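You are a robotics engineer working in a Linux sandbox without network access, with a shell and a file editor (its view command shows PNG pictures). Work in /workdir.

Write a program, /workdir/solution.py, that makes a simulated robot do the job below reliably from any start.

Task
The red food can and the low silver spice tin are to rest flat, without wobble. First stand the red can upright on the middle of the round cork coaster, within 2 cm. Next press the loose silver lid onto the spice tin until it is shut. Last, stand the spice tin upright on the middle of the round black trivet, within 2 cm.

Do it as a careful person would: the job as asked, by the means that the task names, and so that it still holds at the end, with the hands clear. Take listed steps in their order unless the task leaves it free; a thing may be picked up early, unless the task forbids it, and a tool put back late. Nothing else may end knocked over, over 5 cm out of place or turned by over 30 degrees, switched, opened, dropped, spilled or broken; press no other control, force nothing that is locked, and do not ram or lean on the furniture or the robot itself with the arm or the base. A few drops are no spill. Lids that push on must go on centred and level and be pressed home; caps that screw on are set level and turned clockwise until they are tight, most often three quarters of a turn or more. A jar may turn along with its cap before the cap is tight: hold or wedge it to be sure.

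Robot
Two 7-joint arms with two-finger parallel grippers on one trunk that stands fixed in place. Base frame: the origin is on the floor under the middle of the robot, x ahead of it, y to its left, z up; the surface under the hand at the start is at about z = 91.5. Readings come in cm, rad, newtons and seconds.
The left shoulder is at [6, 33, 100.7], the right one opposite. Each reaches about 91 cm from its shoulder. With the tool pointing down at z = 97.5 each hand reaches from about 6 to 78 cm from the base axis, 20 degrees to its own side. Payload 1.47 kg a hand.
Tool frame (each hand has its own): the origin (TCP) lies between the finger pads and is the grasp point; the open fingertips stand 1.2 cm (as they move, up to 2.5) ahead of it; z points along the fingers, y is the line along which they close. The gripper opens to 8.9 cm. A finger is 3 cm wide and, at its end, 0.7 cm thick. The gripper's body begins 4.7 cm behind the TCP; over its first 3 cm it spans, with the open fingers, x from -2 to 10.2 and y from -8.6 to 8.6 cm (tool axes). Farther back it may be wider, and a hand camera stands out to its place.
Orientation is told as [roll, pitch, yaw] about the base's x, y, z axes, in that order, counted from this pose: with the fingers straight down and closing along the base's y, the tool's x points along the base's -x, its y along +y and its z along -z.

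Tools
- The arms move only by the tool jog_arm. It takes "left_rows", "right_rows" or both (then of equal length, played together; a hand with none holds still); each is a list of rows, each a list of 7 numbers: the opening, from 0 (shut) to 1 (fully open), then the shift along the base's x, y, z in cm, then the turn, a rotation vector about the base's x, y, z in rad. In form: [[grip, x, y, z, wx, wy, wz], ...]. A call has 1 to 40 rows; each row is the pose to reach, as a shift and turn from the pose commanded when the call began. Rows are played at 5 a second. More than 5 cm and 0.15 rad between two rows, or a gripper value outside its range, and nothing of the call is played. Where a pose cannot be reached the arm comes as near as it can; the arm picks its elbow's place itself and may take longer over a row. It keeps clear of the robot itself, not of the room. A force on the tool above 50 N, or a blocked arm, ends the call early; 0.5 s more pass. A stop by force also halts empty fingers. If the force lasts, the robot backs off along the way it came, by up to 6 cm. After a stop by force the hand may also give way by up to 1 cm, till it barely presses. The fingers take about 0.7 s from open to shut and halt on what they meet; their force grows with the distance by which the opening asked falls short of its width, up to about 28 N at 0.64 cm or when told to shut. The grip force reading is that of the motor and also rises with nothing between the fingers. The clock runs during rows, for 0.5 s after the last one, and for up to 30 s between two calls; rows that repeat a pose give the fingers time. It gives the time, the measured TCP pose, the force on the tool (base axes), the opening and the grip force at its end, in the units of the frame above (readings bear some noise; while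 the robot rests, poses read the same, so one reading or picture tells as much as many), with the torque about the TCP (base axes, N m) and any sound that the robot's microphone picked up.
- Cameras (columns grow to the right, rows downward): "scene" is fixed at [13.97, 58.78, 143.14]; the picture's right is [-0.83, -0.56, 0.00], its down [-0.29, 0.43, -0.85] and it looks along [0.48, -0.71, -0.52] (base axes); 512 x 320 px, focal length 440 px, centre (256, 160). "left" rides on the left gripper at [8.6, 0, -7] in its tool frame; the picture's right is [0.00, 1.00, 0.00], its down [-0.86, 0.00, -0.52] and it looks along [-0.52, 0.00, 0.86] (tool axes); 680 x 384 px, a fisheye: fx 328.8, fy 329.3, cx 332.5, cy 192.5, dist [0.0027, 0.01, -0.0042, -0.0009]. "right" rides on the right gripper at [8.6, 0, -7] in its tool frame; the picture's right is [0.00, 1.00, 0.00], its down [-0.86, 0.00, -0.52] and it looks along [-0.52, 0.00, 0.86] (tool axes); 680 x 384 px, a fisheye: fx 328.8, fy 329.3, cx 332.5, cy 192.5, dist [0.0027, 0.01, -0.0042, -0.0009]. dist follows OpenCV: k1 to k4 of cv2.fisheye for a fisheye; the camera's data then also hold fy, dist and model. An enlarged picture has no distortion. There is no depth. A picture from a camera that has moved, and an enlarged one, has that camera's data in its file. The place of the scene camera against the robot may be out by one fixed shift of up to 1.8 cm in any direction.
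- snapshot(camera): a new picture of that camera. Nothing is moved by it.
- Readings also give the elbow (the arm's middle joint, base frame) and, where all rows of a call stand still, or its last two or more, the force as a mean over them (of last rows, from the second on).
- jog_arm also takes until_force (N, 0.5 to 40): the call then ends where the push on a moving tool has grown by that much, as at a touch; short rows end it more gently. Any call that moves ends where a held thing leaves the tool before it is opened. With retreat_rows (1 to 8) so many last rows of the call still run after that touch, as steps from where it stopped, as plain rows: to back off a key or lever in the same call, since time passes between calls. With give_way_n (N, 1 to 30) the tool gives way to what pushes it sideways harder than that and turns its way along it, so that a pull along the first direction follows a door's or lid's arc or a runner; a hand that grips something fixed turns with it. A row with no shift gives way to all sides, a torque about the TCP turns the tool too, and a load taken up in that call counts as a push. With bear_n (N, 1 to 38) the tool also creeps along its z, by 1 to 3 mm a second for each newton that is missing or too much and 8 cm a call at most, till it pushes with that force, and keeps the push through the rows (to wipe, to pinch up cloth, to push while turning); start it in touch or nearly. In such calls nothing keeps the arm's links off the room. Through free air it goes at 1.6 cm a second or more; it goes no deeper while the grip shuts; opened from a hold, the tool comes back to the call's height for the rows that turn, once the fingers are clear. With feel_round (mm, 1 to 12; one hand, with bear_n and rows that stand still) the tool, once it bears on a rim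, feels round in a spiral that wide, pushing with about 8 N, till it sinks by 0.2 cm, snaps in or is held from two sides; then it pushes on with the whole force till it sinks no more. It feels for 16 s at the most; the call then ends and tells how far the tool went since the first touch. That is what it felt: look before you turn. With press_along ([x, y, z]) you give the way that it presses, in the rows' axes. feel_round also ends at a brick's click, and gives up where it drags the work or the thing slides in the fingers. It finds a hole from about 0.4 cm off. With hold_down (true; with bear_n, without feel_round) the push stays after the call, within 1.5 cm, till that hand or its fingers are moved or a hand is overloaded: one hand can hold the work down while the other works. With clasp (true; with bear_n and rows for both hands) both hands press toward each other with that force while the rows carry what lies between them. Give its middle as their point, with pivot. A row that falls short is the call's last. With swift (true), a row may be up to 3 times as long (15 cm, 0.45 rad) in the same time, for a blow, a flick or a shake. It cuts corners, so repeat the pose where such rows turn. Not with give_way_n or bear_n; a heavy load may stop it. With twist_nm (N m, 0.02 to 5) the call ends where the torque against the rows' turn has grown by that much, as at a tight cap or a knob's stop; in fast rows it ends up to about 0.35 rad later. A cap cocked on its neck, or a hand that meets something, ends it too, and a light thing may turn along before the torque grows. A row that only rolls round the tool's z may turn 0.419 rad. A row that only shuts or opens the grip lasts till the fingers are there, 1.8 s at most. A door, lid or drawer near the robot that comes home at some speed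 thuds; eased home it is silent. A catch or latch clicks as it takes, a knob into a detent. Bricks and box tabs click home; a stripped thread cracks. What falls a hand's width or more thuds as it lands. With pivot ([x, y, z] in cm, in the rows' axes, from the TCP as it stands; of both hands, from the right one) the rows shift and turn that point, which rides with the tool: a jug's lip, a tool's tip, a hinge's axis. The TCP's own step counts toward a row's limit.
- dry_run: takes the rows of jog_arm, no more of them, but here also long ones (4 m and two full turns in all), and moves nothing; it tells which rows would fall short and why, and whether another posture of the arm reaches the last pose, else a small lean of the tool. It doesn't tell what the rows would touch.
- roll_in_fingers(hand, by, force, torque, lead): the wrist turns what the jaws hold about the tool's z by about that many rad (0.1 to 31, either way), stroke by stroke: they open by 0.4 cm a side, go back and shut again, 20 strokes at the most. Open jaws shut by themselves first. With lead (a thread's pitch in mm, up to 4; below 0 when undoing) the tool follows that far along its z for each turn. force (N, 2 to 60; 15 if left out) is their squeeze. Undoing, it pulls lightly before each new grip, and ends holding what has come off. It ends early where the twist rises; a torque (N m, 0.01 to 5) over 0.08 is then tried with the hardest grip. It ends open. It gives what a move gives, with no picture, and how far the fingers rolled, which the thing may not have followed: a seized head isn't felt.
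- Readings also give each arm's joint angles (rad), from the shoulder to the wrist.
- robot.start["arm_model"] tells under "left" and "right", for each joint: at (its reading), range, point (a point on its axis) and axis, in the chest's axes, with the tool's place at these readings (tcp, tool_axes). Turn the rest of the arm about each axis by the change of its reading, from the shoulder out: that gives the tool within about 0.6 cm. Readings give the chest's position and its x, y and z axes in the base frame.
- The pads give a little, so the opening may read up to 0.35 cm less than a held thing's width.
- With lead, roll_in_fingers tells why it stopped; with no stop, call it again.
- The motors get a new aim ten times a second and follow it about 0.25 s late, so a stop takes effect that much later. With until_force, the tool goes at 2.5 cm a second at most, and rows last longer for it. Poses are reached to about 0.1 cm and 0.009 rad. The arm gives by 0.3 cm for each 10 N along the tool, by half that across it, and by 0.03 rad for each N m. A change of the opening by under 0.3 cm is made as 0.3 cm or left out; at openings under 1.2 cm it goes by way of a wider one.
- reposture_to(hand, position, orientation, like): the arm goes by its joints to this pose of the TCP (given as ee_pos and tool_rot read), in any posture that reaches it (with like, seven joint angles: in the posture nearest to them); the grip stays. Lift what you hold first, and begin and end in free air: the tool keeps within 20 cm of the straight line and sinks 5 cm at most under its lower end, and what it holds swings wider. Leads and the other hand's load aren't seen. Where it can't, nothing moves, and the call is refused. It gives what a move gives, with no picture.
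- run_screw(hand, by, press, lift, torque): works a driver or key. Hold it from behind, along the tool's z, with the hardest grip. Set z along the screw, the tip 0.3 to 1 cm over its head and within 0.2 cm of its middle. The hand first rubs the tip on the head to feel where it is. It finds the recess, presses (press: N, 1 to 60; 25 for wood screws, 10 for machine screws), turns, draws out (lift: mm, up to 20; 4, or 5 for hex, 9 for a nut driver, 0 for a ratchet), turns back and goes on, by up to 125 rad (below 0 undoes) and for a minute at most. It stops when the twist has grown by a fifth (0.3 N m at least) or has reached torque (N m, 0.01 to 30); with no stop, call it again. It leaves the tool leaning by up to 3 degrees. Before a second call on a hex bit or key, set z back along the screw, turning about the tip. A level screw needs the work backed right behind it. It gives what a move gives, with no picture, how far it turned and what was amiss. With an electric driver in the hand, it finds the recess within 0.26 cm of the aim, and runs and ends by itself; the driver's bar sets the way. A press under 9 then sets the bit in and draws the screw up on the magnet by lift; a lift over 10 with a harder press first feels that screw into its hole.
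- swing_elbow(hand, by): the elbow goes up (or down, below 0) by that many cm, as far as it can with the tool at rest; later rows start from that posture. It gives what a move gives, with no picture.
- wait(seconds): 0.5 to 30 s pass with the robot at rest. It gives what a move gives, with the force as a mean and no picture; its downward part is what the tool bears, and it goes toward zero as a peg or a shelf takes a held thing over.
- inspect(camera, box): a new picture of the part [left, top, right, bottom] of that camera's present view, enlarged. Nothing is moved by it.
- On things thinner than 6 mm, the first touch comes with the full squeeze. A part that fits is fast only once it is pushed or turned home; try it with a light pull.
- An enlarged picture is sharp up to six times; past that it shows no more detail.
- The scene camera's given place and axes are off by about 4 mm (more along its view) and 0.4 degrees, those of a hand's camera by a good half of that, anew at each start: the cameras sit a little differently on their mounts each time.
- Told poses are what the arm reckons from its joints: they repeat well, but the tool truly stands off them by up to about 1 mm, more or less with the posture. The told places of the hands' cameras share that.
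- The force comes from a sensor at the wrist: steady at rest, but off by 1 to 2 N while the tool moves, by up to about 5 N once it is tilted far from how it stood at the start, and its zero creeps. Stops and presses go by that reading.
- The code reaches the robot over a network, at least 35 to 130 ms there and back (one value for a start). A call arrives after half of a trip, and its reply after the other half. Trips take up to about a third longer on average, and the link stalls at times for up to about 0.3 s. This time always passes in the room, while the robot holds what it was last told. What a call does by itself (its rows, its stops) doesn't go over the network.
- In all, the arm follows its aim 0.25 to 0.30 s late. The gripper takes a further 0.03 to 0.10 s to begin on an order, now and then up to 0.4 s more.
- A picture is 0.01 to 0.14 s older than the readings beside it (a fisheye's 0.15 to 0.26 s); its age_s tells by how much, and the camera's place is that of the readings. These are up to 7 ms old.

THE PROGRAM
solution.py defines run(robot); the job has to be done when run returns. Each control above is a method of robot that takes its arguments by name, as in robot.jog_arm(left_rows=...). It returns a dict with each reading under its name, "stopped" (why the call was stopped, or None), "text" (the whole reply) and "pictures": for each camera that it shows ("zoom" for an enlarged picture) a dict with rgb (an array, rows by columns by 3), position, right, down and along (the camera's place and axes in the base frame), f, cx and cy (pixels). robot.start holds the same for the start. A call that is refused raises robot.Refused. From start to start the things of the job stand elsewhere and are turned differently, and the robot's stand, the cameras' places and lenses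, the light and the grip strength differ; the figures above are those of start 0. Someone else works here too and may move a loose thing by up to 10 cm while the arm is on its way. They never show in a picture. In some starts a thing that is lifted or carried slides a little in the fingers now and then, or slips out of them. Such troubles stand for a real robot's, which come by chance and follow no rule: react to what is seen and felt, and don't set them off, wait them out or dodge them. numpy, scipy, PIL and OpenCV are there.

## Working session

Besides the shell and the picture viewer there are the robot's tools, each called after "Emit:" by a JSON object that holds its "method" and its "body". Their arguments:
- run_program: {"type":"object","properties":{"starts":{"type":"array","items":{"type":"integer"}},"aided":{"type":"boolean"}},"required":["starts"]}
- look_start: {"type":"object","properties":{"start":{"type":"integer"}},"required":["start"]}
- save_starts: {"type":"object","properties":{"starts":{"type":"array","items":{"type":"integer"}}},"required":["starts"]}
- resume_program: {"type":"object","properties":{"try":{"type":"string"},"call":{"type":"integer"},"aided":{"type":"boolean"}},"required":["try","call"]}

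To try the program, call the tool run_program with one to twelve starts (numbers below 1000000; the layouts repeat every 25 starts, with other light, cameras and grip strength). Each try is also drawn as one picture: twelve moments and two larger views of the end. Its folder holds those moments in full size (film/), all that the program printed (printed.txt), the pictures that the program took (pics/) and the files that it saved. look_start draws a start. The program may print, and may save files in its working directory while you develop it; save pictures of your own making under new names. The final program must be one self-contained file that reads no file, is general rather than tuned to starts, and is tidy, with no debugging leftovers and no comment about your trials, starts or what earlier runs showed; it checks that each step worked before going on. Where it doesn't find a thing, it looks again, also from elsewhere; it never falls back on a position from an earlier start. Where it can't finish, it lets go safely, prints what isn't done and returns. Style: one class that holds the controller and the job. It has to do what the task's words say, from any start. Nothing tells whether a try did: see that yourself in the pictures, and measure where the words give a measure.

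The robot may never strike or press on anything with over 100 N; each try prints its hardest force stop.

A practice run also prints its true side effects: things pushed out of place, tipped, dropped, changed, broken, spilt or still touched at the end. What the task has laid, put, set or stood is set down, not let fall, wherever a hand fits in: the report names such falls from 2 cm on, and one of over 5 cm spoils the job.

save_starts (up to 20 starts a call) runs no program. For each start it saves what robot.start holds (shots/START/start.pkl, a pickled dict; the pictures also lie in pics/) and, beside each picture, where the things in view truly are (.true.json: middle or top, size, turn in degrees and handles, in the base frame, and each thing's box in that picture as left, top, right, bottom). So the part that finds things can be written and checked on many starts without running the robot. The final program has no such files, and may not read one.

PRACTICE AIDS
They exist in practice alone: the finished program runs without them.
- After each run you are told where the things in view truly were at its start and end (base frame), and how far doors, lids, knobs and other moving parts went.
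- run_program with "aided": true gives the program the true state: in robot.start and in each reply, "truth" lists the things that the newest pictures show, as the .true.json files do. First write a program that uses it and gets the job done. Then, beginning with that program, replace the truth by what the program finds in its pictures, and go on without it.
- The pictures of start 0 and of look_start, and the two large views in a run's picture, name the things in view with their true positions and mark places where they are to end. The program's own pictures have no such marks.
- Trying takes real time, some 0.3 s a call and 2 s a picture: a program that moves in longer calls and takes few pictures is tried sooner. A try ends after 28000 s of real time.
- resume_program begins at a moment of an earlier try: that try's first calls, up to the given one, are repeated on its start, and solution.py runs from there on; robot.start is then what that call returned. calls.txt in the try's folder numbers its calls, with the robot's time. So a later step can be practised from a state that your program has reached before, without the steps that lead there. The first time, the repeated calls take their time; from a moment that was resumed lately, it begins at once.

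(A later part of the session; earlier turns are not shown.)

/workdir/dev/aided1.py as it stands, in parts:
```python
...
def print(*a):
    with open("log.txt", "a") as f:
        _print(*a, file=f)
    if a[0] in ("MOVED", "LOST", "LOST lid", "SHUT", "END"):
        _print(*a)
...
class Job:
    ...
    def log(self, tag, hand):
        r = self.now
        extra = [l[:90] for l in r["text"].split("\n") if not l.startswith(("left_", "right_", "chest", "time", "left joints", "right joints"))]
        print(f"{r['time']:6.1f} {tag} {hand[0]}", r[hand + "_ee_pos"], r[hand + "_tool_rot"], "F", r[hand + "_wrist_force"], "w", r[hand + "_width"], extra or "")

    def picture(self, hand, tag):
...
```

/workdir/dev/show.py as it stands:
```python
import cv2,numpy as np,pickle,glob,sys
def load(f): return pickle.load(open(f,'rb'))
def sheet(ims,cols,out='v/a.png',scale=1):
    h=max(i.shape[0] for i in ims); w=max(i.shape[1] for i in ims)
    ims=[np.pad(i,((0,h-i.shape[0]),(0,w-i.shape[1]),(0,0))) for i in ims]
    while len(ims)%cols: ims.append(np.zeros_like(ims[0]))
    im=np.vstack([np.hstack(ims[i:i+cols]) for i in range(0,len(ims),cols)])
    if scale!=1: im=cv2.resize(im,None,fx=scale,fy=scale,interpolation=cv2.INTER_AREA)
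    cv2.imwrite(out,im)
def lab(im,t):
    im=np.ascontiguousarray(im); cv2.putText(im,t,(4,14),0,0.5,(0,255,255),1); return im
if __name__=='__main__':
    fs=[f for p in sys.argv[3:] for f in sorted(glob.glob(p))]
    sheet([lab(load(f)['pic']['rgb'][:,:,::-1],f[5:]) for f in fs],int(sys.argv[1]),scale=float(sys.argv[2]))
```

```bash
cd /workdir && cat > dev/vis.py <<'EOF'
from types import SimpleNamespace

import cv2
import numpy as np
from scipy.ndimage import gaussian_filter1d, maximum_filter
from scipy.optimize import least_squares
from scipy.spatial import ConvexHull
from scipy.spatial.transform import Rotation

COUNTER = 91.5
UP = np.array([0.0, 0.0, 1.0])

# Every thing is an upright cylinder, and its place is the middle of its top.
RADIUS = {"can": 3.75, "coaster": 5.0, "tin": 4.0, "lid": 4.2, "shut tin": 4.2, "trivet": 9.0, "dish": 5.1}
HEIGHT = {"can": 11.0, "coaster": 0.8, "tin": 4.6, "lid": 1.2, "shut tin": 4.9, "trivet": 1.8, "dish": 5.2}
RIM = {"can": 3.74, "coaster": 5.0, "tin": 3.86, "lid": 4.06, "shut tin": 4.06, "trivet": 8.9, "dish": 5.0}

# The hand camera and the fingers, in the tool frame.
CAMERA_AT = np.array([8.6, 0.0, -7.1])
CAMERA_AXES = np.array([[0, 1, 0], [-0.856, 0, -0.517], [-0.517, 0, 0.856]]).T
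OPEN_WIDTH = 8.88
FINGER_BODY = np.array([(x, y, z) for x in (-1.7, 1.7) for y, z in ((-0.1, 1.4), (1, 1.4), (1.3, -2.3), (3, -3), (-0.1, -2.5))])
FINGER_EDGES = (  # from, to (y counts from the pad's face), outward direction, samples
    ((0.96, 0, 1.03), (-1.24, 0, 1.03), (0, 0, 1), 12),
    ((-1.42, 0, 0.7), (-1.42, 0, -2.0), (-1, 0, 0), 12),
    ((1.41, 0.35, 1.16), (1.41, 0.7, 1.16), (0, 0, 1), 4),
    ((1.41, 0.85, 1.0), (1.41, 0.85, -0.1), (0, 1, 0), 6),
    ((1.41, 0.94, -0.6), (1.41, 0.94, -2.2), (0, 1, 0), 8))


def ramp(value, zero, one):
    return np.clip((value - zero) / (one - zero), 0, 1)


def circle(count):
    angle = np.arange(count) * 2 * np.pi / count
    return np.c_[np.cos(angle), np.sin(angle), np.zeros(count)]


def disc(inner, outer, count=400):
    """Points spread evenly over a level ring or disc."""
    k = np.arange(count)
    radius = np.sqrt(inner ** 2 + (outer ** 2 - inner ** 2) * (k + 0.5) / count)
    return np.c_[radius * np.cos(2.4 * k), radius * np.sin(2.4 * k), np.zeros(count)]


def to_pixels(lens, rays):
    """Fisheye projection of rays given in the camera's axes."""
    off_axis = np.hypot(rays[..., 0], rays[..., 1]) + 1e-9
    angle = np.arctan2(off_axis, rays[..., 2])
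    scale = angle * np.polyval([*lens["dist"][::-1], 1], angle ** 2) / off_axis
    return np.stack([lens["cx"] + lens["f"] * rays[..., 0] * scale, lens["cy"] + lens["fy"] * rays[..., 1] * scale], -1)


def sample(image, pixels):
    values = cv2.remap(image, np.float32(pixels).reshape(-1, pixels.shape[-2], 2), None, cv2.INTER_LINEAR,
                       borderMode=cv2.BORDER_REPLICATE)
    return values.reshape(pixels.shape[:-1] + image.shape[2:])


def calibrate(lens, grey):
    """Shift and turn of a camera on its mount, from the outline of the open fingers in its pictures."""
    points, tangents, outward = map(np.array, zip(*[
        ((point + [0, OPEN_WIDTH / 2, 0]) * mirror, np.subtract(b, a) * mirror, np.multiply(out, mirror))
        for a, b, out, count in FINGER_EDGES for mirror in ([1, 1, 1], [1, -1, 1]) for point in np.linspace(a, b, count)]))

    def seen(at, mount=np.zeros(6)):
        return to_pixels(lens, (at - CAMERA_AT - mount[:3]) @ CAMERA_AXES @ Rotation.from_rotvec(mount[3:]).as_matrix())

    normals = (seen(points + 0.01 * tangents) - seen(points))[:, ::-1] * [1, -1]
    normals *= ((seen(points + 0.1 * outward) - seen(points)) * normals).sum(1, keepdims=True)
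    normals /= np.linalg.norm(normals, axis=1, keepdims=True)

    def rise(image, pixels, half):
        return sample(image, pixels + half * normals) - sample(image, pixels - half * normals)

    shifts = np.mgrid[-1:1.01:0.08, -1:1.01:0.08, -1:1.01:0.08].reshape(3, -1).T
    smooth = cv2.GaussianBlur(np.log(grey + 5), (0, 0), 1.0)
    mount = np.r_[shifts[np.clip(rise(smooth, seen(points - shifts[:, None]), 2.0), -0.3, 0.4).mean(1).argmax()], 0, 0, 0]
    across = np.arange(-4, 4.01, 0.1)
    spread = np.repeat([0.5, 0.003], 3)
    for _ in range(2):
        pixels = seen(points, mount)
        strength = gaussian_filter1d(rise(grey, pixels + across[:, None, None] * normals, 0.7), 5, axis=0)
        edge = pixels + across[strength.argmax(0), None] * normals
        mount = least_squares(lambda m: np.r_[2 * ((seen(points, m) - edge) * normals).sum(1), m / spread],
                              mount, loss="soft_l1", x_scale=spread).x
    return mount


def make_view(picture, tcp, width, mount):
    """A hand camera's picture with its corrected pose and a mask of what the fingers leave free."""
    told = np.c_[picture["right"], picture["down"], picture["along"]]
    tool = told @ CAMERA_AXES.T
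    colour = np.log(picture["rgb"].astype(np.float32) + 12)
    view = SimpleNamespace(lens=picture, colour=colour, grey=colour.mean(2), tcp=np.array(tcp),
                           origin=tcp + tool @ (CAMERA_AT + mount[:3]),
                           axes=told @ Rotation.from_rotvec(mount[3:]).as_matrix(),
                           free=np.pad(np.ones(np.subtract(colour.shape[:2], 4), np.float32), 2))
    for side in (-1, 1):
        corners = project(view, tcp + ((FINGER_BODY + [0, width / 2, 0]) * [1, side, 1]) @ tool.T)
        corners = np.vstack([corners, corners + [0, len(colour)]])
        cv2.fillConvexPoly(view.free, cv2.convexHull(corners.astype(np.int32)), 0)
    return view


def project(view, points):
    return to_pixels(view.lens, (points - view.origin) @ view.axes)


def in_sight(view, points, blockers):
    """Which points are in the picture and behind neither a finger nor one of the blockers (kind: place)."""
    clear = sample(view.free, project(view, points)) > 0.99
    rays = points - view.origin
    flat = rays[..., :2]
    for kind, top in blockers.items():
        centre = top - view.origin
        enters, leaves = (np.minimum(z / rays[..., 2], 1) for z in (centre[2], centre[2] - HEIGHT[kind]))
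        nearest = np.clip(flat @ centre[:2] / ((flat ** 2).sum(-1) + 1e-9), enters, leaves)
        miss = np.linalg.norm(nearest[..., None] * flat - centre[:2], axis=-1)
        clear &= (miss > RADIUS[kind] + 0.25) | (enters >= 1)
    return clear


def ring_map(view, radius, plane, blockers):
    """For each cell of a level grid: how much of a ring around it shows an edge, and how much of it is seen."""
    cell = plane[1, 0, 0] - plane[0, 0, 0]
    grey = sample(cv2.GaussianBlur(view.grey, (0, 0), 0.8), project(view, plane))
    rays = plane - view.origin
    sharpness = -view.lens["f"] * rays[..., 2] / (rays ** 2).sum(-1)
    seen = in_sight(view, plane, blockers) * ramp(sharpness, 2, 6)
    gx, gy = cv2.Sobel(grey, -1, 0, 1) / 8, cv2.Sobel(grey, -1, 1, 0) / 8
    weight = seen / (gx ** 2 + gy ** 2 + 0.03 ** 2)
    reach = int(radius / cell) + 3
    kx, ky = np.mgrid[-reach:reach + 1, -reach:reach + 1] * cell
    band = np.exp(-0.5 * ((np.hypot(kx, ky) - radius) / 0.2) ** 2)
    band /= band.sum()
    twice = 2 * np.arctan2(ky, kx)

    def around(image, kernel):
        return cv2.filter2D(np.float32(image), -1, np.float32(kernel), borderType=cv2.BORDER_CONSTANT)

    edges = around((gx ** 2 - gy ** 2) * weight, band * np.cos(twice)) + around(2 * gx * gy * weight, band * np.sin(twice))
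    return edges, around(seen, band)


def likeness(view, kind, top, blockers):
    """How much the inside of a ring looks like the thing (0 to 1), and the share of it that is seen."""
    inside = disc(0, 0.88 * RIM[kind])
    outside = top + disc(RADIUS[kind] + 1, RADIUS[kind] + 5)
    outside = outside[in_sight(view, outside, blockers)]
    seen = in_sight(view, top + inside, blockers)
    if kind == "tin":
        rays = top + inside - view.origin
        seen &= np.linalg.norm((inside - 2.2 * rays / rays[:, 2:])[:, :2], axis=1) < 3.4
    if seen.sum() < 12 or len(outside) < 12:
        return 0.0, 0.0
    inside = inside[seen]
    colour = sample(view.colour, project(view, top + inside)) - np.median(sample(view.colour, project(view, outside)), 0)
    red, green, blue = colour.T
    gx, gy = (sample(view.grey, project(view, top + inside + step)) - sample(view.grey, project(view, top + inside - step))
              for step in 0.15 * np.eye(3)[:2])
    grain = (gx + 1j * gy) ** 2 / (gx ** 2 + gy ** 2 + 0.05 ** 2)
    if kind == "can":
        score = ramp((grain * np.exp(-2j * np.arctan2(inside[:, 1], inside[:, 0]))).real.mean(), 0.15, 0.3)
    elif kind == "coaster":
        score = ramp(np.mean((red - blue > 0.1) & (red - green < 0.45)), 0.3, 0.7)
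    elif kind == "tin":
        score = ramp(np.mean(colour.mean(1) < -0.2), 0.3, 0.7) * ramp(abs(grain.mean()), 0.5, 0.3)
    elif kind == "trivet":
        score = ramp(abs(grain.mean()), 0.15, 0.35) * ramp(np.median(red - blue), 0.1, 0.0)
    elif kind in ("lid", "shut tin"):
        score = ramp(abs(grain).mean(), 0.7, 0.5) * ramp(np.median(red - blue), -0.02, -0.1)
    else:
        score = 1.0
    return score, seen.mean()


def detect(kind, views, centre, reach, heights, blockers):
    """Places within reach of centre where the views show such a thing, as (score, place), best first."""
    span = np.arange(-reach - RADIUS[kind], reach + RADIUS[kind], 0.25)
    x, y = np.meshgrid(centre[0] + span, centre[1] + span, indexing="ij")
    allowed = np.maximum(abs(x - centre[0]), abs(y - centre[1])) <= reach
    found = []
    for z in heights:
        plane = np.stack([x, y, np.full_like(x, z)], -1)
        edges, seen = np.sum([ring_map(view, RIM[kind], plane, blockers) for view in views], 0)
        score = edges / (seen + 0.25 * np.sqrt(len(views)))
        peaks = (score == maximum_filter(score, 13)) & (score > 0.15) & allowed
        for value, top in sorted(zip(score[peaks], plane[peaks]), key=lambda peak: -peak[0])[:8]:
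            like, share = np.array([likeness(view, kind, top, blockers) for view in views]).T
            found.append((value * (like @ share + 0.005) / (share.sum() + 0.01), top))
    return sorted(found, key=lambda item: -item[0])


def fit_rim(view, kind, top, blockers, reach=0.4):
    """Refine a place on the thing's top rim: (place, apparent size as a factor, share of the rim that fits)."""
    spokes = circle(360)
    model = np.c_[spokes[:, :2], np.ones(360)]
    across = np.arange(-45, 46) * 0.02
    top, radius = top.copy(), RIM[kind]

    def response():
        profile = sample(view.grey, project(view, top + (radius + across)[:, None, None] * spokes))
        profile = gaussian_filter1d(profile, 1.5, axis=1, mode="wrap")
        if kind == "tin":
            edge = -120 * gaussian_filter1d(profile, 3.5, axis=0, order=2)
        else:
            edge = -20 * gaussian_filter1d(profile, 2.5, axis=0, order=1)
        return np.tanh(np.maximum(edge, 0)) * in_sight(view, top + radius * spokes, blockers)

    trials = np.mgrid[-reach:reach + 0.01:0.04, -reach:reach + 0.01:0.04, -0.12:0.13:0.04].reshape(3, -1).T
    rows = np.clip(np.rint(45 + trials @ model[::3].T / 0.02).astype(int), 0, 90)
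    change = trials[response()[rows, np.arange(0, 360, 3)].sum(1).argmax()]
    top[:2] += change[:2]
    radius += change[2]
    near = response()[38:53]
    peak = across[38:53][near.argmax(0)]
    weight = near.max(0) * (abs(peak) < 0.13)
    change = least_squares(lambda c: weight * (model @ c - peak) / 0.03, np.zeros(3), loss="cauchy").x
    top[:2] += change[:2]
    return top, (radius + change[2]) / RIM[kind], np.mean((abs(model @ change - peak) < 0.06) & (weight > 0.2))
EOF
cat > dev/ev.py <<'EOF'
import glob,pickle,numpy as np,os
from show import *
import vis as V
np.set_printoptions(suppress=True,linewidth=170)
N={"can": "can of tomatoes", "coaster": "cork coaster", "tin": "spice tin", "lid": "spice tin lid", "trivet": "trivet","shut tin":"spice tin lid"}
RUNS=sorted(glob.glob('runs/00[789]_*'))
def top(p,k):
    t=p['truth'][N[k]]; return np.array([*t['centre'][:2],t['foot_top_z'][1]])
def files(d,tag): return sorted(glob.glob(f'{d}/p0*_{tag}.pkl'))
def mounts(tags=('start','survey')):
    M={}
    for d in RUNS:
        ps=[load(f) for t in tags for f in files(d,t)]
        for h in('left','right'):
            q=[p for p in ps if p['hand']==h]
            M[d,h]=V.calibrate(q[0]['pic'],np.mean([p['pic']['rgb'].astype(np.float32).mean(2) for p in q],0))
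    return M
if not os.path.exists('dev/M.pkl'): pickle.dump((mounts(),mounts(('start','survey','can_hover','tin_hover','lid_hover','lid_near','can_left','tin_left'))),open('dev/M.pkl','wb'))
M0,M=pickle.load(open('dev/M.pkl','rb'))
def view(p,d,MM=None):
    h=p['hand']; return V.make_view(p['pic'],np.array(p['read'][h+'_ee_pos']),p['read'][h+'_width'],(MM or M)[d,h])
if __name__=='__main__':
    A=np.array(list(M0.values())); B=np.array(list(M.values())); print(A.mean(0).round(3),A.std(0).round(3)); print((A-B).std(0).round(3),np.abs(A-B).max(0).round(3))
    for d in RUNS:
        ps=[load(f) for f in files(d,'start')+files(d,'survey')]; vs=[view(p,d,M0) for p in ps]; p=ps[-1]; out=d[-3:]; bl={}
        for k,hs in(('can',(102.5,103.3)),('tin',(96.1,)),('trivet',(93.3,)),('lid',(92.7,)),('coaster',(92.3,))):
            F=V.detect(k,vs,(50,5),70,hs,bl); t=top(p,k)
            e=[np.hypot(*(c-t)[:2]) for s,c in F]
            good=[(s,x,c[2]) for (s,c),x in zip(F,e) if x<1.2] or [(0,0,0)]; bad=max([s for (s,c),x in zip(F,e) if x>1.2],default=0)
            out+=f" | {k[:3]} {good[0][0]:.2f} e{good[0][1]:.1f}{'z' if abs(good[0][2]-t[2])>.3 else ' '} {bad:.2f}{'!' if bad>good[0][0] else ' '}"
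            bl[k]=F[0][1]
        F=V.detect('dish',vs,bl['tin'],22,(96.7,),bl); R=np.array([t['centre'][:2] for t in p['truth'].values() if 'ramekin' in t['name']])
        out+=' | '+' '.join(f"{s:.2f}{'+' if np.hypot(*(R-c[:2]).T).min()<1.5 else '-'}" for s,c in F[:5])+f" n{(np.hypot(*(R-bl['tin'][:2]).T)<16).sum()}"
        print(out)
EOF
time python3 dev/ev.py
```

```text
[-0.02   0.007 -0.004  0.001  0.001 -0.   ] [0.145 0.114 0.205 0.003 0.003 0.003]
[0.004 0.008 0.009 0.001 0.001 0.   ] [0.01  0.027 0.031 0.002 0.002 0.001]
t13 | can 0.38 e0.3z 0.03  | tin 0.32 e0.3  0.14  | tri 0.57 e0.3  0.15  | lid 0.47 e0.2  0.21  | coa 0.49 e0.4  0.23  | 0.32+ 0.28+ 0.22- 0.21- 0.21- n1
100 | can 0.37 e0.3z 0.11  | tin 0.45 e0.6  0.22  | tri 0.44 e0.4  0.01  | lid 0.50 e0.3  0.21  | coa 0.40 e0.2  0.21  | 0.33+ 0.21- 0.21- 0.20- 0.19- n1
101 | can 0.41 e0.3z 0.04  | tin 0.57 e0.3  0.20  | tri 0.53 e0.1  0.07  | lid 0.61 e0.3  0.28  | coa 0.35 e0.4  0.27  | 0.30+ 0.23+ 0.22- 0.20- 0.18- n0
102 | can 0.36 e0.3z 0.06  | tin 0.47 e0.3  0.15  | tri 0.57 e0.3  0.10  | lid 0.47 e0.1  0.19  | coa 0.45 e0.4  0.18  | 0.34+ 0.32+ 0.25- 0.24- 0.24- n1
103 | can 0.35 e0.3z 0.01  | tin 0.39 e0.3  0.06  | tri 0.48 e0.4  0.11  | lid 0.49 e0.1  0.19  | coa 0.37 e0.0  0.17  | 0.31+ 0.24+ 0.24- 0.22- 0.21- n1
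104 | can 0.39 e0.4z 0.04  | tin 0.45 e0.2  0.11  | tri 0.47 e0.4  0.07  | lid 0.44 e0.2  0.19  | coa 0.50 e0.0  0.23  | 0.30+ 0.20- 0.19- 0.19- 0.18- n1
105 | can 0.32 e0.3  0.10  | tin 0.51 e0.1  0.22  | tri 0.60 e0.3  0.17  | lid 0.52 e0.3  0.21  | coa 0.42 e0.0  0.16  | 0.34+ 0.32+ 0.26- 0.26- 0.24- n1
106 | can 0.28 e0.3z 0.08  | tin 0.46 e0.4  0.22  | tri 0.58 e0.2  0.07  | lid 0.47 e0.3  0.18  | coa 0.42 e0.0  0.18  | 0.29+ 0.29+ 0.24- 0.23- 0.22- n1
107 | can 0.39 e0.3z 0.06  | tin 0.48 e0.3  0.01  | tri 0.54 e0.4  0.05  | lid 0.46 e0.1  0.21  | coa 0.50 e0.0  0.12  | 0.32+ 0.24- 0.18+ 0.16- n0
108 | can 0.36 e0.1  0.12  | tin 0.25 e0.2  0.23  | tri 0.49 e0.2  0.16  | lid 0.46 e0.2  0.17  | coa 0.32 e0.1  0.14  | 0.29- 0.25- 0.23- 0.20- 0.17- n0
109 | can 0.52 e0.1  0.05  | tin 0.33 e0.2  0.20  | tri 0.59 e0.2  0.09  | lid 0.53 e0.1  0.16  | coa 0.30 e0.2  0.27  | 0.33+ 0.31+ 0.25+ 0.25- 0.25- n2
110 | can 0.45 e0.1  0.09  | tin 0.52 e0.3  0.07  | tri 0.57 e0.3  0.08  | lid 0.66 e0.1  0.17  | coa 0.39 e0.0  0.19  | 0.40+ 0.36+ 0.32+ 0.32+ 0.30- n2
111 | can 0.31 e0.2  0.01  | tin 0.48 e0.1  0.20  | tri 0.58 e0.4  0.16  | lid 0.49 e0.2  0.23  | coa 0.29 e0.2  0.26  | 0.30+ 0.28+ 0.26- 0.24- 0.23- n1
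112 | can 0.42 e0.1z 0.06  | tin 0.57 e0.1  0.20  | tri 0.52 e0.3  0.11  | lid 0.52 e0.3  0.25  | coa 0.29 e0.2  0.23  | 0.35+ 0.30+ 0.25- 0.16- n0
114 | can 0.35 e0.3z 0.09  | tin 0.42 e0.4  0.03  | tri 0.57 e0.1  0.10  | lid 0.54 e0.2  0.21  | coa 0.47 e0.2  0.17  | 0.34+ 0.23+ 0.22- 0.20- 0.19- n1
115 | can 0.43 e0.2  0.07  | tin 0.57 e0.2  0.22  | tri 0.58 e0.6  0.08  | lid 0.54 e0.1  0.19  | coa 0.24 e0.0  0.26! | 0.33+ 0.29+ 0.23- 0.17- n0
116 | can 0.35 e0.1  0.01  | tin 0.44 e0.5  0.21  | tri 0.54 e0.4  0.11  | lid 0.56 e0.1  0.28  | coa 0.37 e0.2  0.24  | 0.33+ 0.33+ 0.25- 0.25- 0.24- n0
117 | can 0.48 e0.1  0.03  | tin 0.52 e0.3  0.24  | tri 0.57 e0.2  0.11  | lid 0.55 e0.2  0.18  | coa 0.45 e0.2  0.19  | 0.31+ 0.28+ 0.27- 0.26- 0.21- n1
118 | can 0.38 e0.2z 0.04  | tin 0.47 e0.2  0.03  | tri 0.45 e0.0  0.04  | lid 0.51 e0.3  0.17  | coa 0.42 e0.0  0.23  | 0.29+ 0.23- 0.15- n0
119 | can 0.32 e0.1  0.05  | tin 0.50 e0.4  0.16  | tri 0.60 e0.1  0.12  | lid 0.54 e0.1  0.18  | coa 0.30 e0.2  0.28  | 0.34+ 0.31+ 0.28- 0.25- 0.24- n1
120 | can 0.36 e0.3z 0.04  | tin 0.38 e0.4  0.15  | tri 0.56 e0.2  0.02  | lid 0.53 e0.2  0.21  | coa 0.47 e0.2  0.24  | 0.29+ 0.27+ 0.24- 0.24- 0.23- n1
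121 | can 0.38 e0.4z 0.20  | tin 0.44 e0.3  0.05  | tri 0.52 e0.2  0.08  | lid 0.55 e0.1  0.19  | coa 0.39 e0.0  0.21  | 0.31+ 0.27+ 0.22- 0.21- 0.18- n0
122 | can 0.29 e0.1z 0.12  | tin 0.37 e0.5  0.06  | tri 0.50 e0.3  0.03  | lid 0.43 e0.3  0.24  | coa 0.49 e0.2  0.15  | 0.30+ 0.26+ 0.21- 0.21- 0.20- n1
123 | can 0.36 e0.3z 0.03  | tin 0.44 e0.5  0.21  | tri 0.55 e0.3  0.13  | lid 0.48 e0.1  0.18  | coa 0.48 e0.0  0.17  | 0.31+ 0.29+ 0.22- 0.21- 0.21- n1
124 | can 0.29 e0.1z 0.05  | tin 0.35 e0.1  0.12  | tri 0.59 e0.1  0.05  | lid 0.47 e0.2  0.26  | coa 0.48 e0.2  0.27  | 0.33+ 0.26+ 0.20- 0.19- 0.18- n1
real	2m29.514s
user	2m27.454s
sys	0m5.210s
```

```bash
cd /workdir && cat > dev/t3.py <<'EOF'
from ev import *
import json
ims=[]
for d in RUNS:
    ps=[load(f) for f in files(d,'start')+files(d,'survey')]; p=ps[-1]
    vs=[view(q,d,M0) for q in ps]
    bl={k:top(p,k) for k in('can','tin','lid','trivet','coaster')}
    S=3; im=np.zeros((130*S,80*S,3),np.uint8); px=lambda c:(int((c[0]-15)*S),int((70-c[1])*S))
    for t in p['truth'].values():
        if 'centre' not in t or 'size' not in t or t['foot_top_z'][0]<90 or t['foot_top_z'][0]>100: continue
        c=t['centre']; box=cv2.boxPoints((px(c),(t['size'][0]*S,t['size'][1]*S),-t['yaw'])).astype(int)
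        k=[k for k in bl if N[k]==t['name']]
        if k: cv2.circle(im,px(c),int(V.RADIUS[k[0]]*S),{'can':(0,0,255),'tin':(0,255,255),'lid':(255,255,255),'trivet':(120,120,120),'coaster':(0,128,255)}[k[0]],-1 if k[0]!='coaster' else 1)
        elif 'ramekin' in t['name']: cv2.circle(im,px(c),int(5.1*S),(200,100,0),-1)
        else: cv2.polylines(im,[box],True,(255,150,255),1); cv2.putText(im,f"{t['foot_top_z'][1]-91.5:.0f}",px(c),0,.3,(255,150,255))
    for s,c in V.detect('dish',vs,bl['tin'],22,(96.7,),bl):
        if s>0.22: cv2.circle(im,px(c),int(5*S),(0,255,0) if s>0.27 else (0,110,0),1)
    cv2.rectangle(im,(0,0),(80*S-1,130*S-1),(80,80,80))
    ims.append(lab(im,d[-3:]))
sheet(ims[:24],8)
EOF
python3 dev/t3.py
```

```text
(no output)
```

View /workdir/v/a.png

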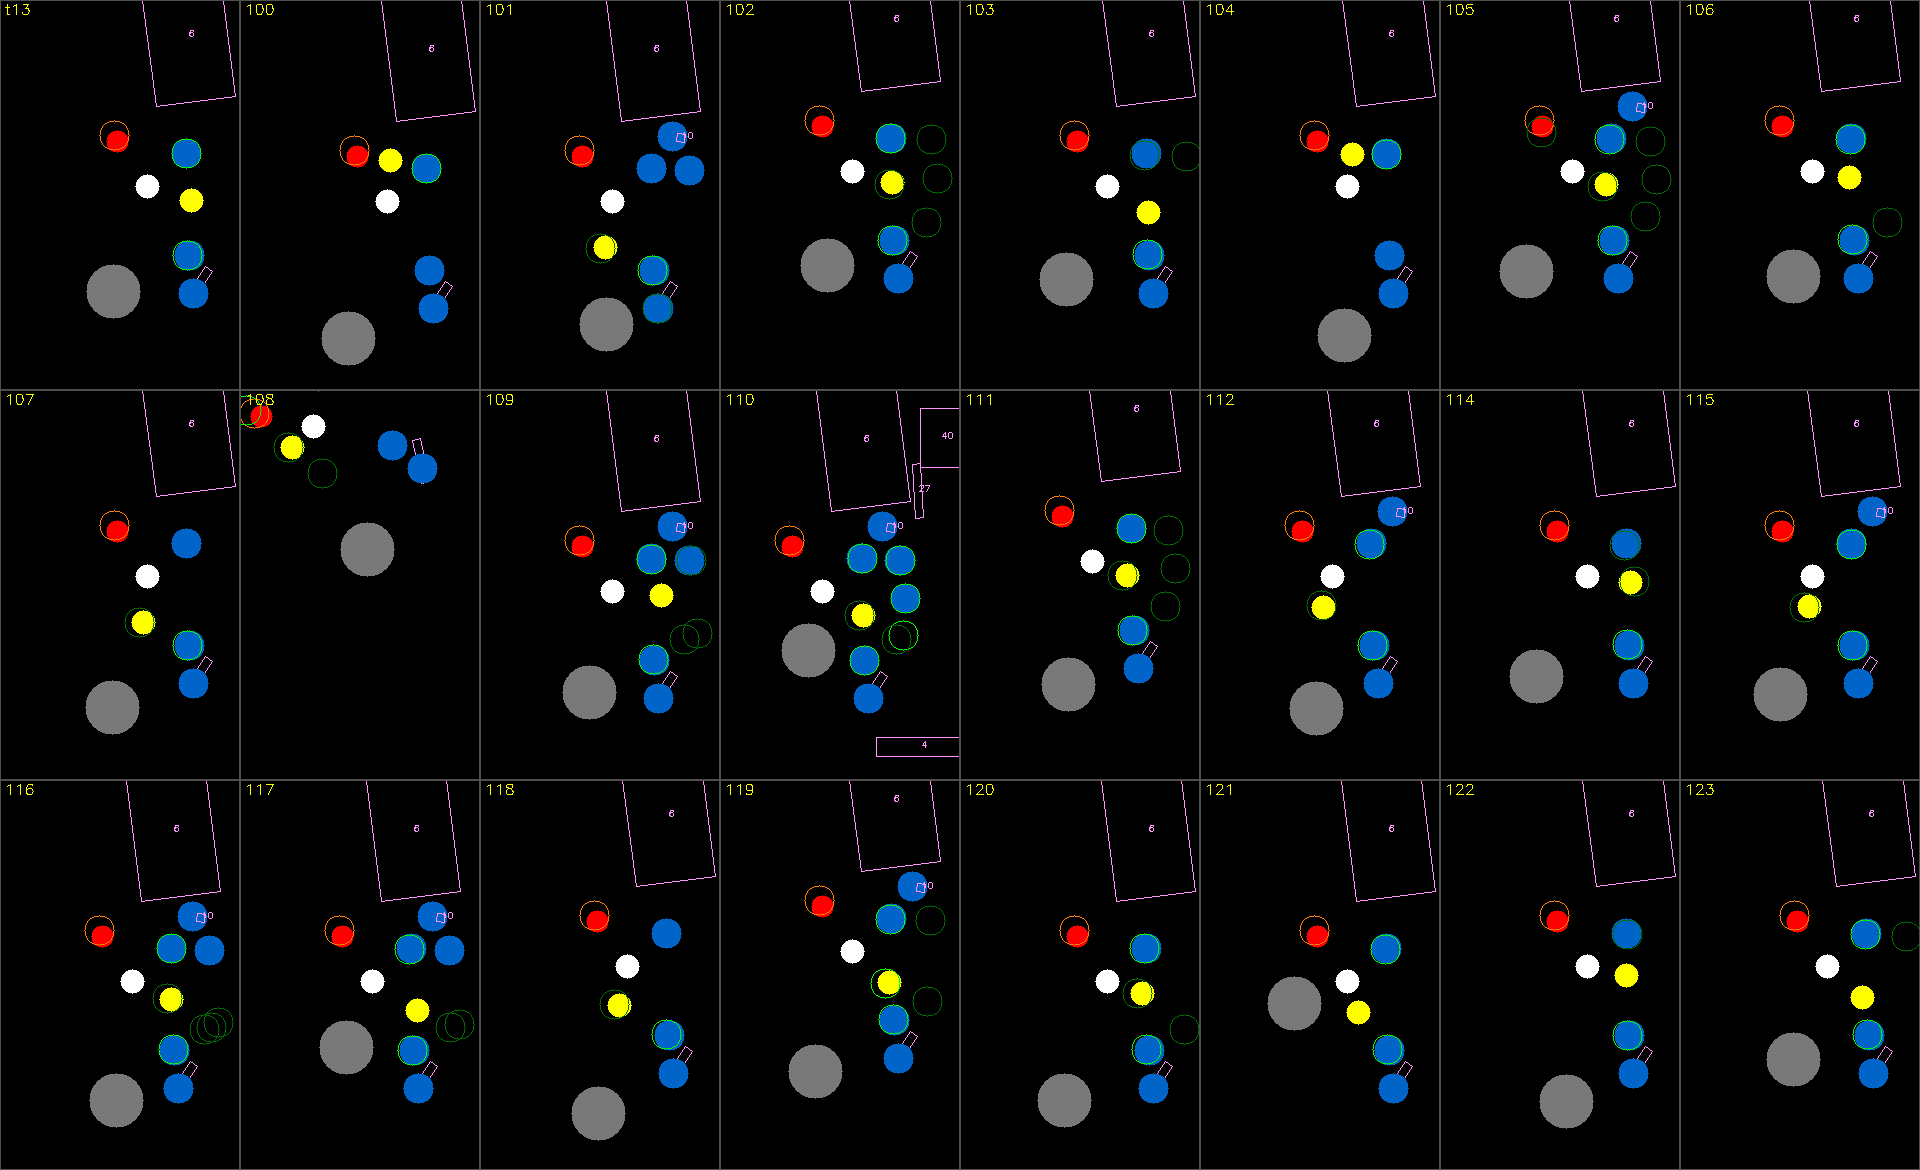

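```bash
cd /workdir && python3 - <<'EOF'
s=open('dev/vis.py').read()
s=s.replace('''def ring_map(view, radius, plane, blockers):
    """For each cell of a level grid: how much of a ring around it shows an edge, and how much of it is seen."""
    cell = plane[1, 0, 0] - plane[0, 0, 0]
    grey = sample(cv2.GaussianBlur(view.grey, (0, 0), 0.8), project(view, plane))
''','''def ring_map(view, kind, plane, blockers):
    """For each cell of a level grid: how much of a rim around it shows an edge, and how much of it is seen."""
    cell = plane[1, 0, 0] - plane[0, 0, 0]
    radius = RIM[kind] - (0.14 if kind == "can" else 0)
    image = view.grey if kind != "coaster" else view.colour @ np.float32([1.5, 0, -1.5])
    grey = sample(cv2.GaussianBlur(image, (0, 0), 0.8 if kind != "coaster" else 1.3), project(view, plane))
''')
s=s.replace("ring_map(view, RIM[kind], plane, blockers) for view","ring_map(view, kind, plane, blockers) for view")
open('dev/vis.py','w').write(s)
EOF
cat > dev/t4.py <<'EOF'
from ev import *
for d in RUNS:
    ps=[load(f) for f in files(d,'start')+files(d,'survey')]; vs=[view(p,d,M0) for p in ps]; p=ps[-1]; out=d[-3:]; bl={}
    for k,hs in(('can',(102.5,103.3)),('coaster',(92.3,))):
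        F=V.detect(k,vs,(50,5),70,hs,bl); t=top(p,k)
        e=[np.hypot(*(c-t)[:2]) for s,c in F]
        good=[(s,x,c[2]) for (s,c),x in zip(F,e) if x<1.2] or [(0,0,0)]; bad=max([(s,x,c[:2].tolist()) for (s,c),x in zip(F,e) if x>1.2],default=(0,0,0))
        out+=f" | {k[:3]} {good[0][0]:.2f} e{good[0][1]:.1f}{'z' if abs(good[0][2]-t[2])>.3 else ' '} {bad[0]:.2f}{'!' if bad[0]>good[0][0] else ' '} {bad[1]:.0f}"
        bl[k]=F[0][1]
    for tag in('can_hover','can_lifted','can_over','can_left'):
        p=load(files(d,tag)[0]); v=view(p,d); t=top(p,'coaster')
        F=V.detect('coaster',[v],t,12,(92.3,),{'can':top(p,'can')})
        e=[np.hypot(*(c-t)[:2]) for s,c in F]
        good=[(s,x) for (s,c),x in zip(F,e) if x<1.2] or [(0,0)]; bad=max([s for (s,c),x in zip(F,e) if x>1.2],default=0)
        out+=f" | {tag[4:8]} {good[0][0]:.2f} e{good[0][1]:.1f} {bad:.2f}"
    print(out)
EOF
time python3 dev/t4.py
```

```text
t13 | can 0.37 e0.1z 0.03  41 | coa 0.42 e0.2  0.24  31 | hove 0.47 e0.2 0.00 | lift 0.46 e0.2 0.17 | over 0.53 e0.2 0.04 | left 0.57 e0.2 0.00
100 | can 0.37 e0.1z 0.09  53 | coa 0.46 e0.2  0.21  32 | hove 0.46 e0.2 0.02 | lift 0.45 e0.4 0.13 | over 0.54 e0.2 0.09 | left 0.58 e0.2 0.00
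101 | can 0.41 e0.3z 0.05  26 | coa 0.28 e0.0  0.26  31 | hove 0.47 e0.4 0.08 | lift 0.44 e0.4 0.01 | over 0.56 e0.4 0.08 | left 0.58 e0.4 0.19
102 | can 0.38 e0.3z 0.08  36 | coa 0.37 e0.2  0.32  31 | hove 0.50 e0.2 0.22 | lift 0.49 e0.2 0.01 | over 0.54 e0.2 0.01 | left 0.57 e0.2 0.27
103 | can 0.34 e0.3z 0.02  26 | coa 0.30 e0.0  0.23  31 | hove 0.49 e0.2 0.00 | lift 0.47 e0.2 0.09 | over 0.54 e0.2 0.15 | left 0.59 e0.2 0.00
104 | can 0.40 e0.1z 0.02  43 | coa 0.46 e0.4  0.24  32 | hove 0.47 e0.2 0.00 | lift 0.45 e0.0 0.14 | over 0.50 e0.0 0.18 | left 0.53 e0.0 0.00
105 | can 0.31 e0.3  0.09  35 | coa 0.32 e0.4  0.31  31 | hove 0.48 e0.0 0.06 | lift 0.47 e0.0 0.03 | over 0.52 e0.2 0.01 | left 0.54 e0.0 0.21
106 | can 0.30 e0.4z 0.14  41 | coa 0.34 e0.0  0.27  31 | hove 0.48 e0.2 0.21 | lift 0.48 e0.2 0.01 | over 0.54 e0.2 0.01 | left 0.57 e0.2 0.23
107 | can 0.39 e0.3z 0.06  56 | coa 0.44 e0.0  0.24  31 | hove 0.49 e0.4 0.10 | lift 0.47 e0.4 0.11 | over 0.53 e0.2 0.15 | left 0.57 e0.4 0.09
108 | can 0.37 e0.2  0.16  20 | coa 0.42 e0.3  0.01  48 | hove 0.55 e0.0 0.01 | lift 0.53 e0.2 0.00 | over 0.52 e0.0 0.00 | left 0.55 e0.2 0.19
109 | can 0.51 e0.6z 0.03  21 | coa 0.26 e0.0  0.27! 31 | hove 0.45 e0.2 0.12 | lift 0.46 e0.2 0.00 | over 0.58 e0.2 0.10 | left 0.58 e0.2 0.19
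110 | can 0.48 e0.3  0.09  54 | coa 0.49 e0.0  0.28  31 | hove 0.42 e0.4 0.18 | lift 0.43 e0.0 0.00 | over 0.55 e0.2 0.14 | left 0.56 e0.0 0.16
111 | can 0.30 e0.4z 0.09  35 | coa 0.26 e0.2  0.30! 31 | hove 0.49 e0.0 0.20 | lift 0.49 e0.0 0.02 | over 0.51 e0.0 0.01 | left 0.54 e0.0 0.23
112 | can 0.42 e0.1z 0.05  27 | coa 0.26 e0.2  0.27! 31 | hove 0.47 e0.4 0.20 | lift 0.48 e0.4 0.13 | over 0.55 e0.2 0.14 | left 0.58 e0.2 0.21
114 | can 0.34 e0.3z 0.10  43 | coa 0.37 e0.2  0.19  32 | hove 0.46 e0.0 0.11 | lift 0.47 e0.4 0.11 | over 0.52 e0.2 0.16 | left 0.55 e0.0 0.00
115 | can 0.40 e0.3  0.07  28 | coa 0.25 e0.2  0.30! 31 | hove 0.48 e0.2 0.19 | lift 0.46 e0.4 0.12 | over 0.54 e0.2 0.13 | left 0.57 e0.2 0.21
116 | can 0.35 e0.4z 0.02  21 | coa 0.32 e0.0  0.24  31 | hove 0.47 e0.2 0.17 | lift 0.46 e0.2 0.01 | over 0.56 e0.2 0.11 | left 0.59 e0.2 0.18
117 | can 0.45 e0.1z 0.05  27 | coa 0.48 e0.2  0.26  31 | hove 0.44 e0.4 0.01 | lift 0.46 e0.4 0.01 | over 0.56 e0.2 0.01 | left 0.53 e0.0 0.02
118 | can 0.38 e0.2z 0.05  40 | coa 0.37 e0.0  0.24  32 | hove 0.46 e0.2 0.00 | lift 0.44 e0.4 0.12 | over 0.52 e0.2 0.17 | left 0.56 e0.2 0.08
119 | can 0.37 e0.5  0.03  17 | coa 0.25 e0.4  0.30! 31 | hove 0.50 e0.2 0.21 | lift 0.50 e0.4 0.01 | over 0.53 e0.2 0.00 | left 0.56 e0.2 0.22
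120 | can 0.35 e0.1z 0.02  45 | coa 0.44 e0.2  0.22  32 | hove 0.46 e0.2 0.10 | lift 0.44 e0.0 0.02 | over 0.53 e0.2 0.08 | left 0.57 e0.2 0.00
121 | can 0.37 e0.3z 0.20  46 | coa 0.35 e0.0  0.23  32 | hove 0.44 e0.2 0.10 | lift 0.44 e0.2 0.08 | over 0.55 e0.2 0.13 | left 0.58 e0.2 0.18
122 | can 0.31 e0.2z 0.09  57 | coa 0.44 e0.0  0.23  31 | hove 0.46 e0.4 0.10 | lift 0.45 e0.4 0.10 | over 0.53 e0.2 0.15 | left 0.56 e0.2 0.12
123 | can 0.35 e0.1z 0.05  43 | coa 0.45 e0.0  0.25  32 | hove 0.49 e0.2 0.13 | lift 0.46 e0.2 0.14 | over 0.54 e0.2 0.03 | left 0.58 e0.2 0.00
124 | can 0.28 e0.3z 0.04  26 | coa 0.35 e0.2  0.28  31 | hove 0.49 e0.0 0.00 | lift 0.50 e0.4 0.02 | over 0.52 e0.0 0.01 | left 0.55 e0.0 0.15
real	0m47.552s
user	0m47.779s
sys	0m1.069s
```

```bash
cd /workdir && cat > dev/t5.py <<'EOF'
from ev import *
R={}
for d in RUNS:
    if not files(d,'lid_aside'): continue
    for tag,k in(('tin_hover','tin'),('lid_hover','lid'),('lid_near','lid'),('lid_lifted','lid'),('lid_aside','lid'),('lid_over','lid'),('lid_aside','tin')):
        fs=files(d,tag)
        if tag=='tin_hover': fs=[f for f in fs if f<files(d,'lid_hover')[0]][-1:]
        p=load(fs[0]); v=view(p,d); t=top(p,k)
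        c,size,sup=V.fit_rim(v,k,t,{'lid':top(p,'lid')} if (tag,k)==('lid_aside','tin') else {})
        yaw=p['read'][p['hand']+'_tool_rot'][2]; Rz=np.array([[-np.cos(yaw),-np.sin(yaw),0],[-np.sin(yaw),np.cos(yaw),0],[0,0,1]])
        R[d,tag,k]=(Rz@(c-t),Rz@(c-v.origin),size,sup,np.radians(p['truth'][N[k]]['yaw'])-yaw)
runs=sorted({k[0] for k in R})
for key in sorted({k[1:] for k in R}):
    s=np.array([R[(d,*key)][2] for d in runs]); print(key,'size',s.mean().round(4),s.std().round(4),'sup',np.min([R[(d,*key)][3] for d in runs]).round(2),end=' ')
    for b in(0,.5,1):
        E=np.array([R[(d,*key)][0]+b*R[(d,*key)][1]*(1/R[(d,*key)][2]-1) for d in runs]); print(b,E.mean(0).round(3),E.std(0).round(3),end=' ')
    print()
for a,bs in((('lid_aside','tin'),[('lid_lifted','lid')]),(('lid_aside','tin'),[('lid_aside','lid')]),(('lid_aside','tin'),[('lid_near','lid')]),(('lid_aside','tin'),[('lid_lifted','lid'),('lid_aside','lid')]),(('tin_hover','tin'),[('lid_near','lid')])):
    print(a,bs)
    for b in(0,.5,1):
        f=lambda d,key:R[(d,*key)][0]+b*R[(d,*key)][1]*(1/R[(d,*key)][2]-1)
        E=np.array([f(d,a)-np.mean([f(d,k) for k in bs],0) for d in runs])[:,:2]; print('   ',b,E.mean(0).round(3),E.std(0).round(3),np.abs(E-E.mean(0)).max(0).round(2))
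# does the error follow the lid's own turn?
for key in (('lid_near','lid'),('lid_aside','tin')):
    a=np.array([R[(d,*key)][4] for d in runs]); E=np.array([R[(d,*key)][0][:2] for d in runs]); z=E[:,0]+1j*E[:,1]; z-=z.mean()
    print(key,[np.round(abs((z*np.exp(1j*s*a)).mean()),3) for s in(1,-1)],np.round(abs((np.array([R[(d,*key)][2]-1 for d in runs])*np.exp(2j*a)).mean()),4))
cs=[]
for d in RUNS[::3]:
    for tag in('survey','can_hover'):
      for f in files(d,tag):
        p=load(f); v=view(p,d); t=top(p,'coaster'); bl={'can':top(p,'can')}
        I=t+V.disc(0,4.4); I=I[V.in_sight(v,I,bl)]; O=t+V.disc(6,10); O=O[V.in_sight(v,O,bl)]
        if len(I)>30 and len(O)>30:
            c=np.median(V.sample(v.colour,V.project(v,I)),0)-np.median(V.sample(v.colour,V.project(v,O)),0); cs.append([c[0]-c[1],c[1]-c[2],c.mean()])
print(np.percentile(cs,[0,10,50,90,100],axis=0).round(2))
EOF
time python3 dev/t5.py
```

```text
('lid_aside', 'lid') size 0.9923 0.0092 sup 0.36 0 [0.053 0.041 0.   ] [0.068 0.059 0.   ] 0.5 [ 0.02   0.042 -0.03 ] [0.055 0.059 0.035] 1 [-0.013  0.042 -0.059] [0.068 0.059 0.069] 
('lid_aside', 'tin') size 0.9993 0.0074 sup 0.49 0 [-0.042  0.037  0.   ] [0.035 0.063 0.   ] 0.5 [-0.043  0.037 -0.004] [0.029 0.063 0.037] 1 [-0.045  0.037 -0.008] [0.031 0.063 0.075] 
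('lid_hover', 'lid') size 1.0 0.0074 sup 0.8 0 [ 0.04  -0.005  0.   ] [0.071 0.044 0.   ] 0.5 [ 0.039 -0.005 -0.   ] [0.059 0.044 0.052] 1 [ 0.039 -0.005 -0.001] [0.062 0.044 0.103] 
('lid_lifted', 'lid') size 1.0014 0.0088 sup 0.47 0 [ 0.015 -0.004  0.   ] [0.06  0.061 0.   ] 0.5 [ 0.021 -0.004  0.005] [0.062 0.061 0.034] 1 [ 0.027 -0.004  0.01 ] [0.084 0.061 0.068] 
('lid_near', 'lid') size 1.0009 0.0069 sup 0.72 0 [ 0.035 -0.004  0.   ] [0.054 0.047 0.   ] 0.5 [ 0.039 -0.004  0.004] [0.043 0.046 0.035] 1 [ 0.042 -0.004  0.008] [0.051 0.046 0.069] 
('lid_over', 'lid') size 0.9934 0.0116 sup 0.45 0 [0.065 0.015 0.   ] [0.076 0.053 0.   ] 0.5 [ 0.036  0.015 -0.026] [0.052 0.053 0.045] 1 [ 0.007  0.015 -0.051] [0.068 0.053 0.089] 
('tin_hover', 'tin') size 1.0033 0.0047 sup 0.84 0 [-0.045  0.001  0.   ] [0.043 0.057 0.   ] 0.5 [-0.031  0.002  0.023] [0.034 0.057 0.033] 1 [-0.017  0.002  0.045] [0.036 0.057 0.066] 
('lid_aside', 'tin') [('lid_lifted', 'lid')]
    0 [-0.057  0.041] [0.056 0.054] [0.14 0.14]
    0.5 [-0.065  0.041] [0.06  0.054] [0.11 0.14]
    1 [-0.072  0.041] [0.081 0.054] [0.17 0.14]
('lid_aside', 'tin') [('lid_aside', 'lid')]
    0 [-0.095 -0.004] [0.068 0.051] [0.15 0.12]
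    0.5 [-0.063 -0.004] [0.051 0.051] [0.11 0.12]
    1 [-0.031 -0.005] [0.062 0.052] [0.17 0.12]
('lid_aside', 'tin') [('lid_near', 'lid')]
    0 [-0.077  0.041] [0.057 0.048] [0.17 0.1 ]
    0.5 [-0.082  0.041] [0.043 0.048] [0.12 0.1 ]
    1 [-0.087  0.041] [0.043 0.048] [0.08 0.1 ]
('lid_aside', 'tin') [('lid_lifted', 'lid'), ('lid_aside', 'lid')]
    0 [-0.076  0.018] [0.046 0.042] [0.1  0.09]
    0.5 [-0.064  0.018] [0.035 0.042] [0.07 0.09]
    1 [-0.052  0.018] [0.054 0.042] [0.13 0.09]
('tin_hover', 'tin') [('lid_near', 'lid')]
    0 [-0.08   0.006] [0.043 0.052] [0.11 0.1 ]
    0.5 [-0.07   0.006] [0.033 0.052] [0.07 0.1 ]
    1 [-0.059  0.006] [0.037 0.052] [0.09 0.1 ]
('lid_near', 'lid') [np.float64(0.02), np.float64(0.017)] 0.0014
('lid_aside', 'tin') [np.float64(0.005), np.float64(0.011)] 0.0018
[[ 0.01  0.08 -0.21]
 [ 0.09  0.09 -0.2 ]
 [ 0.15  0.13 -0.11]
 [ 0.17  0.14  0.45]
 [ 0.18  0.15  0.49]]
real	0m3.700s
user	0m6.457s
sys	0m0.239s
```

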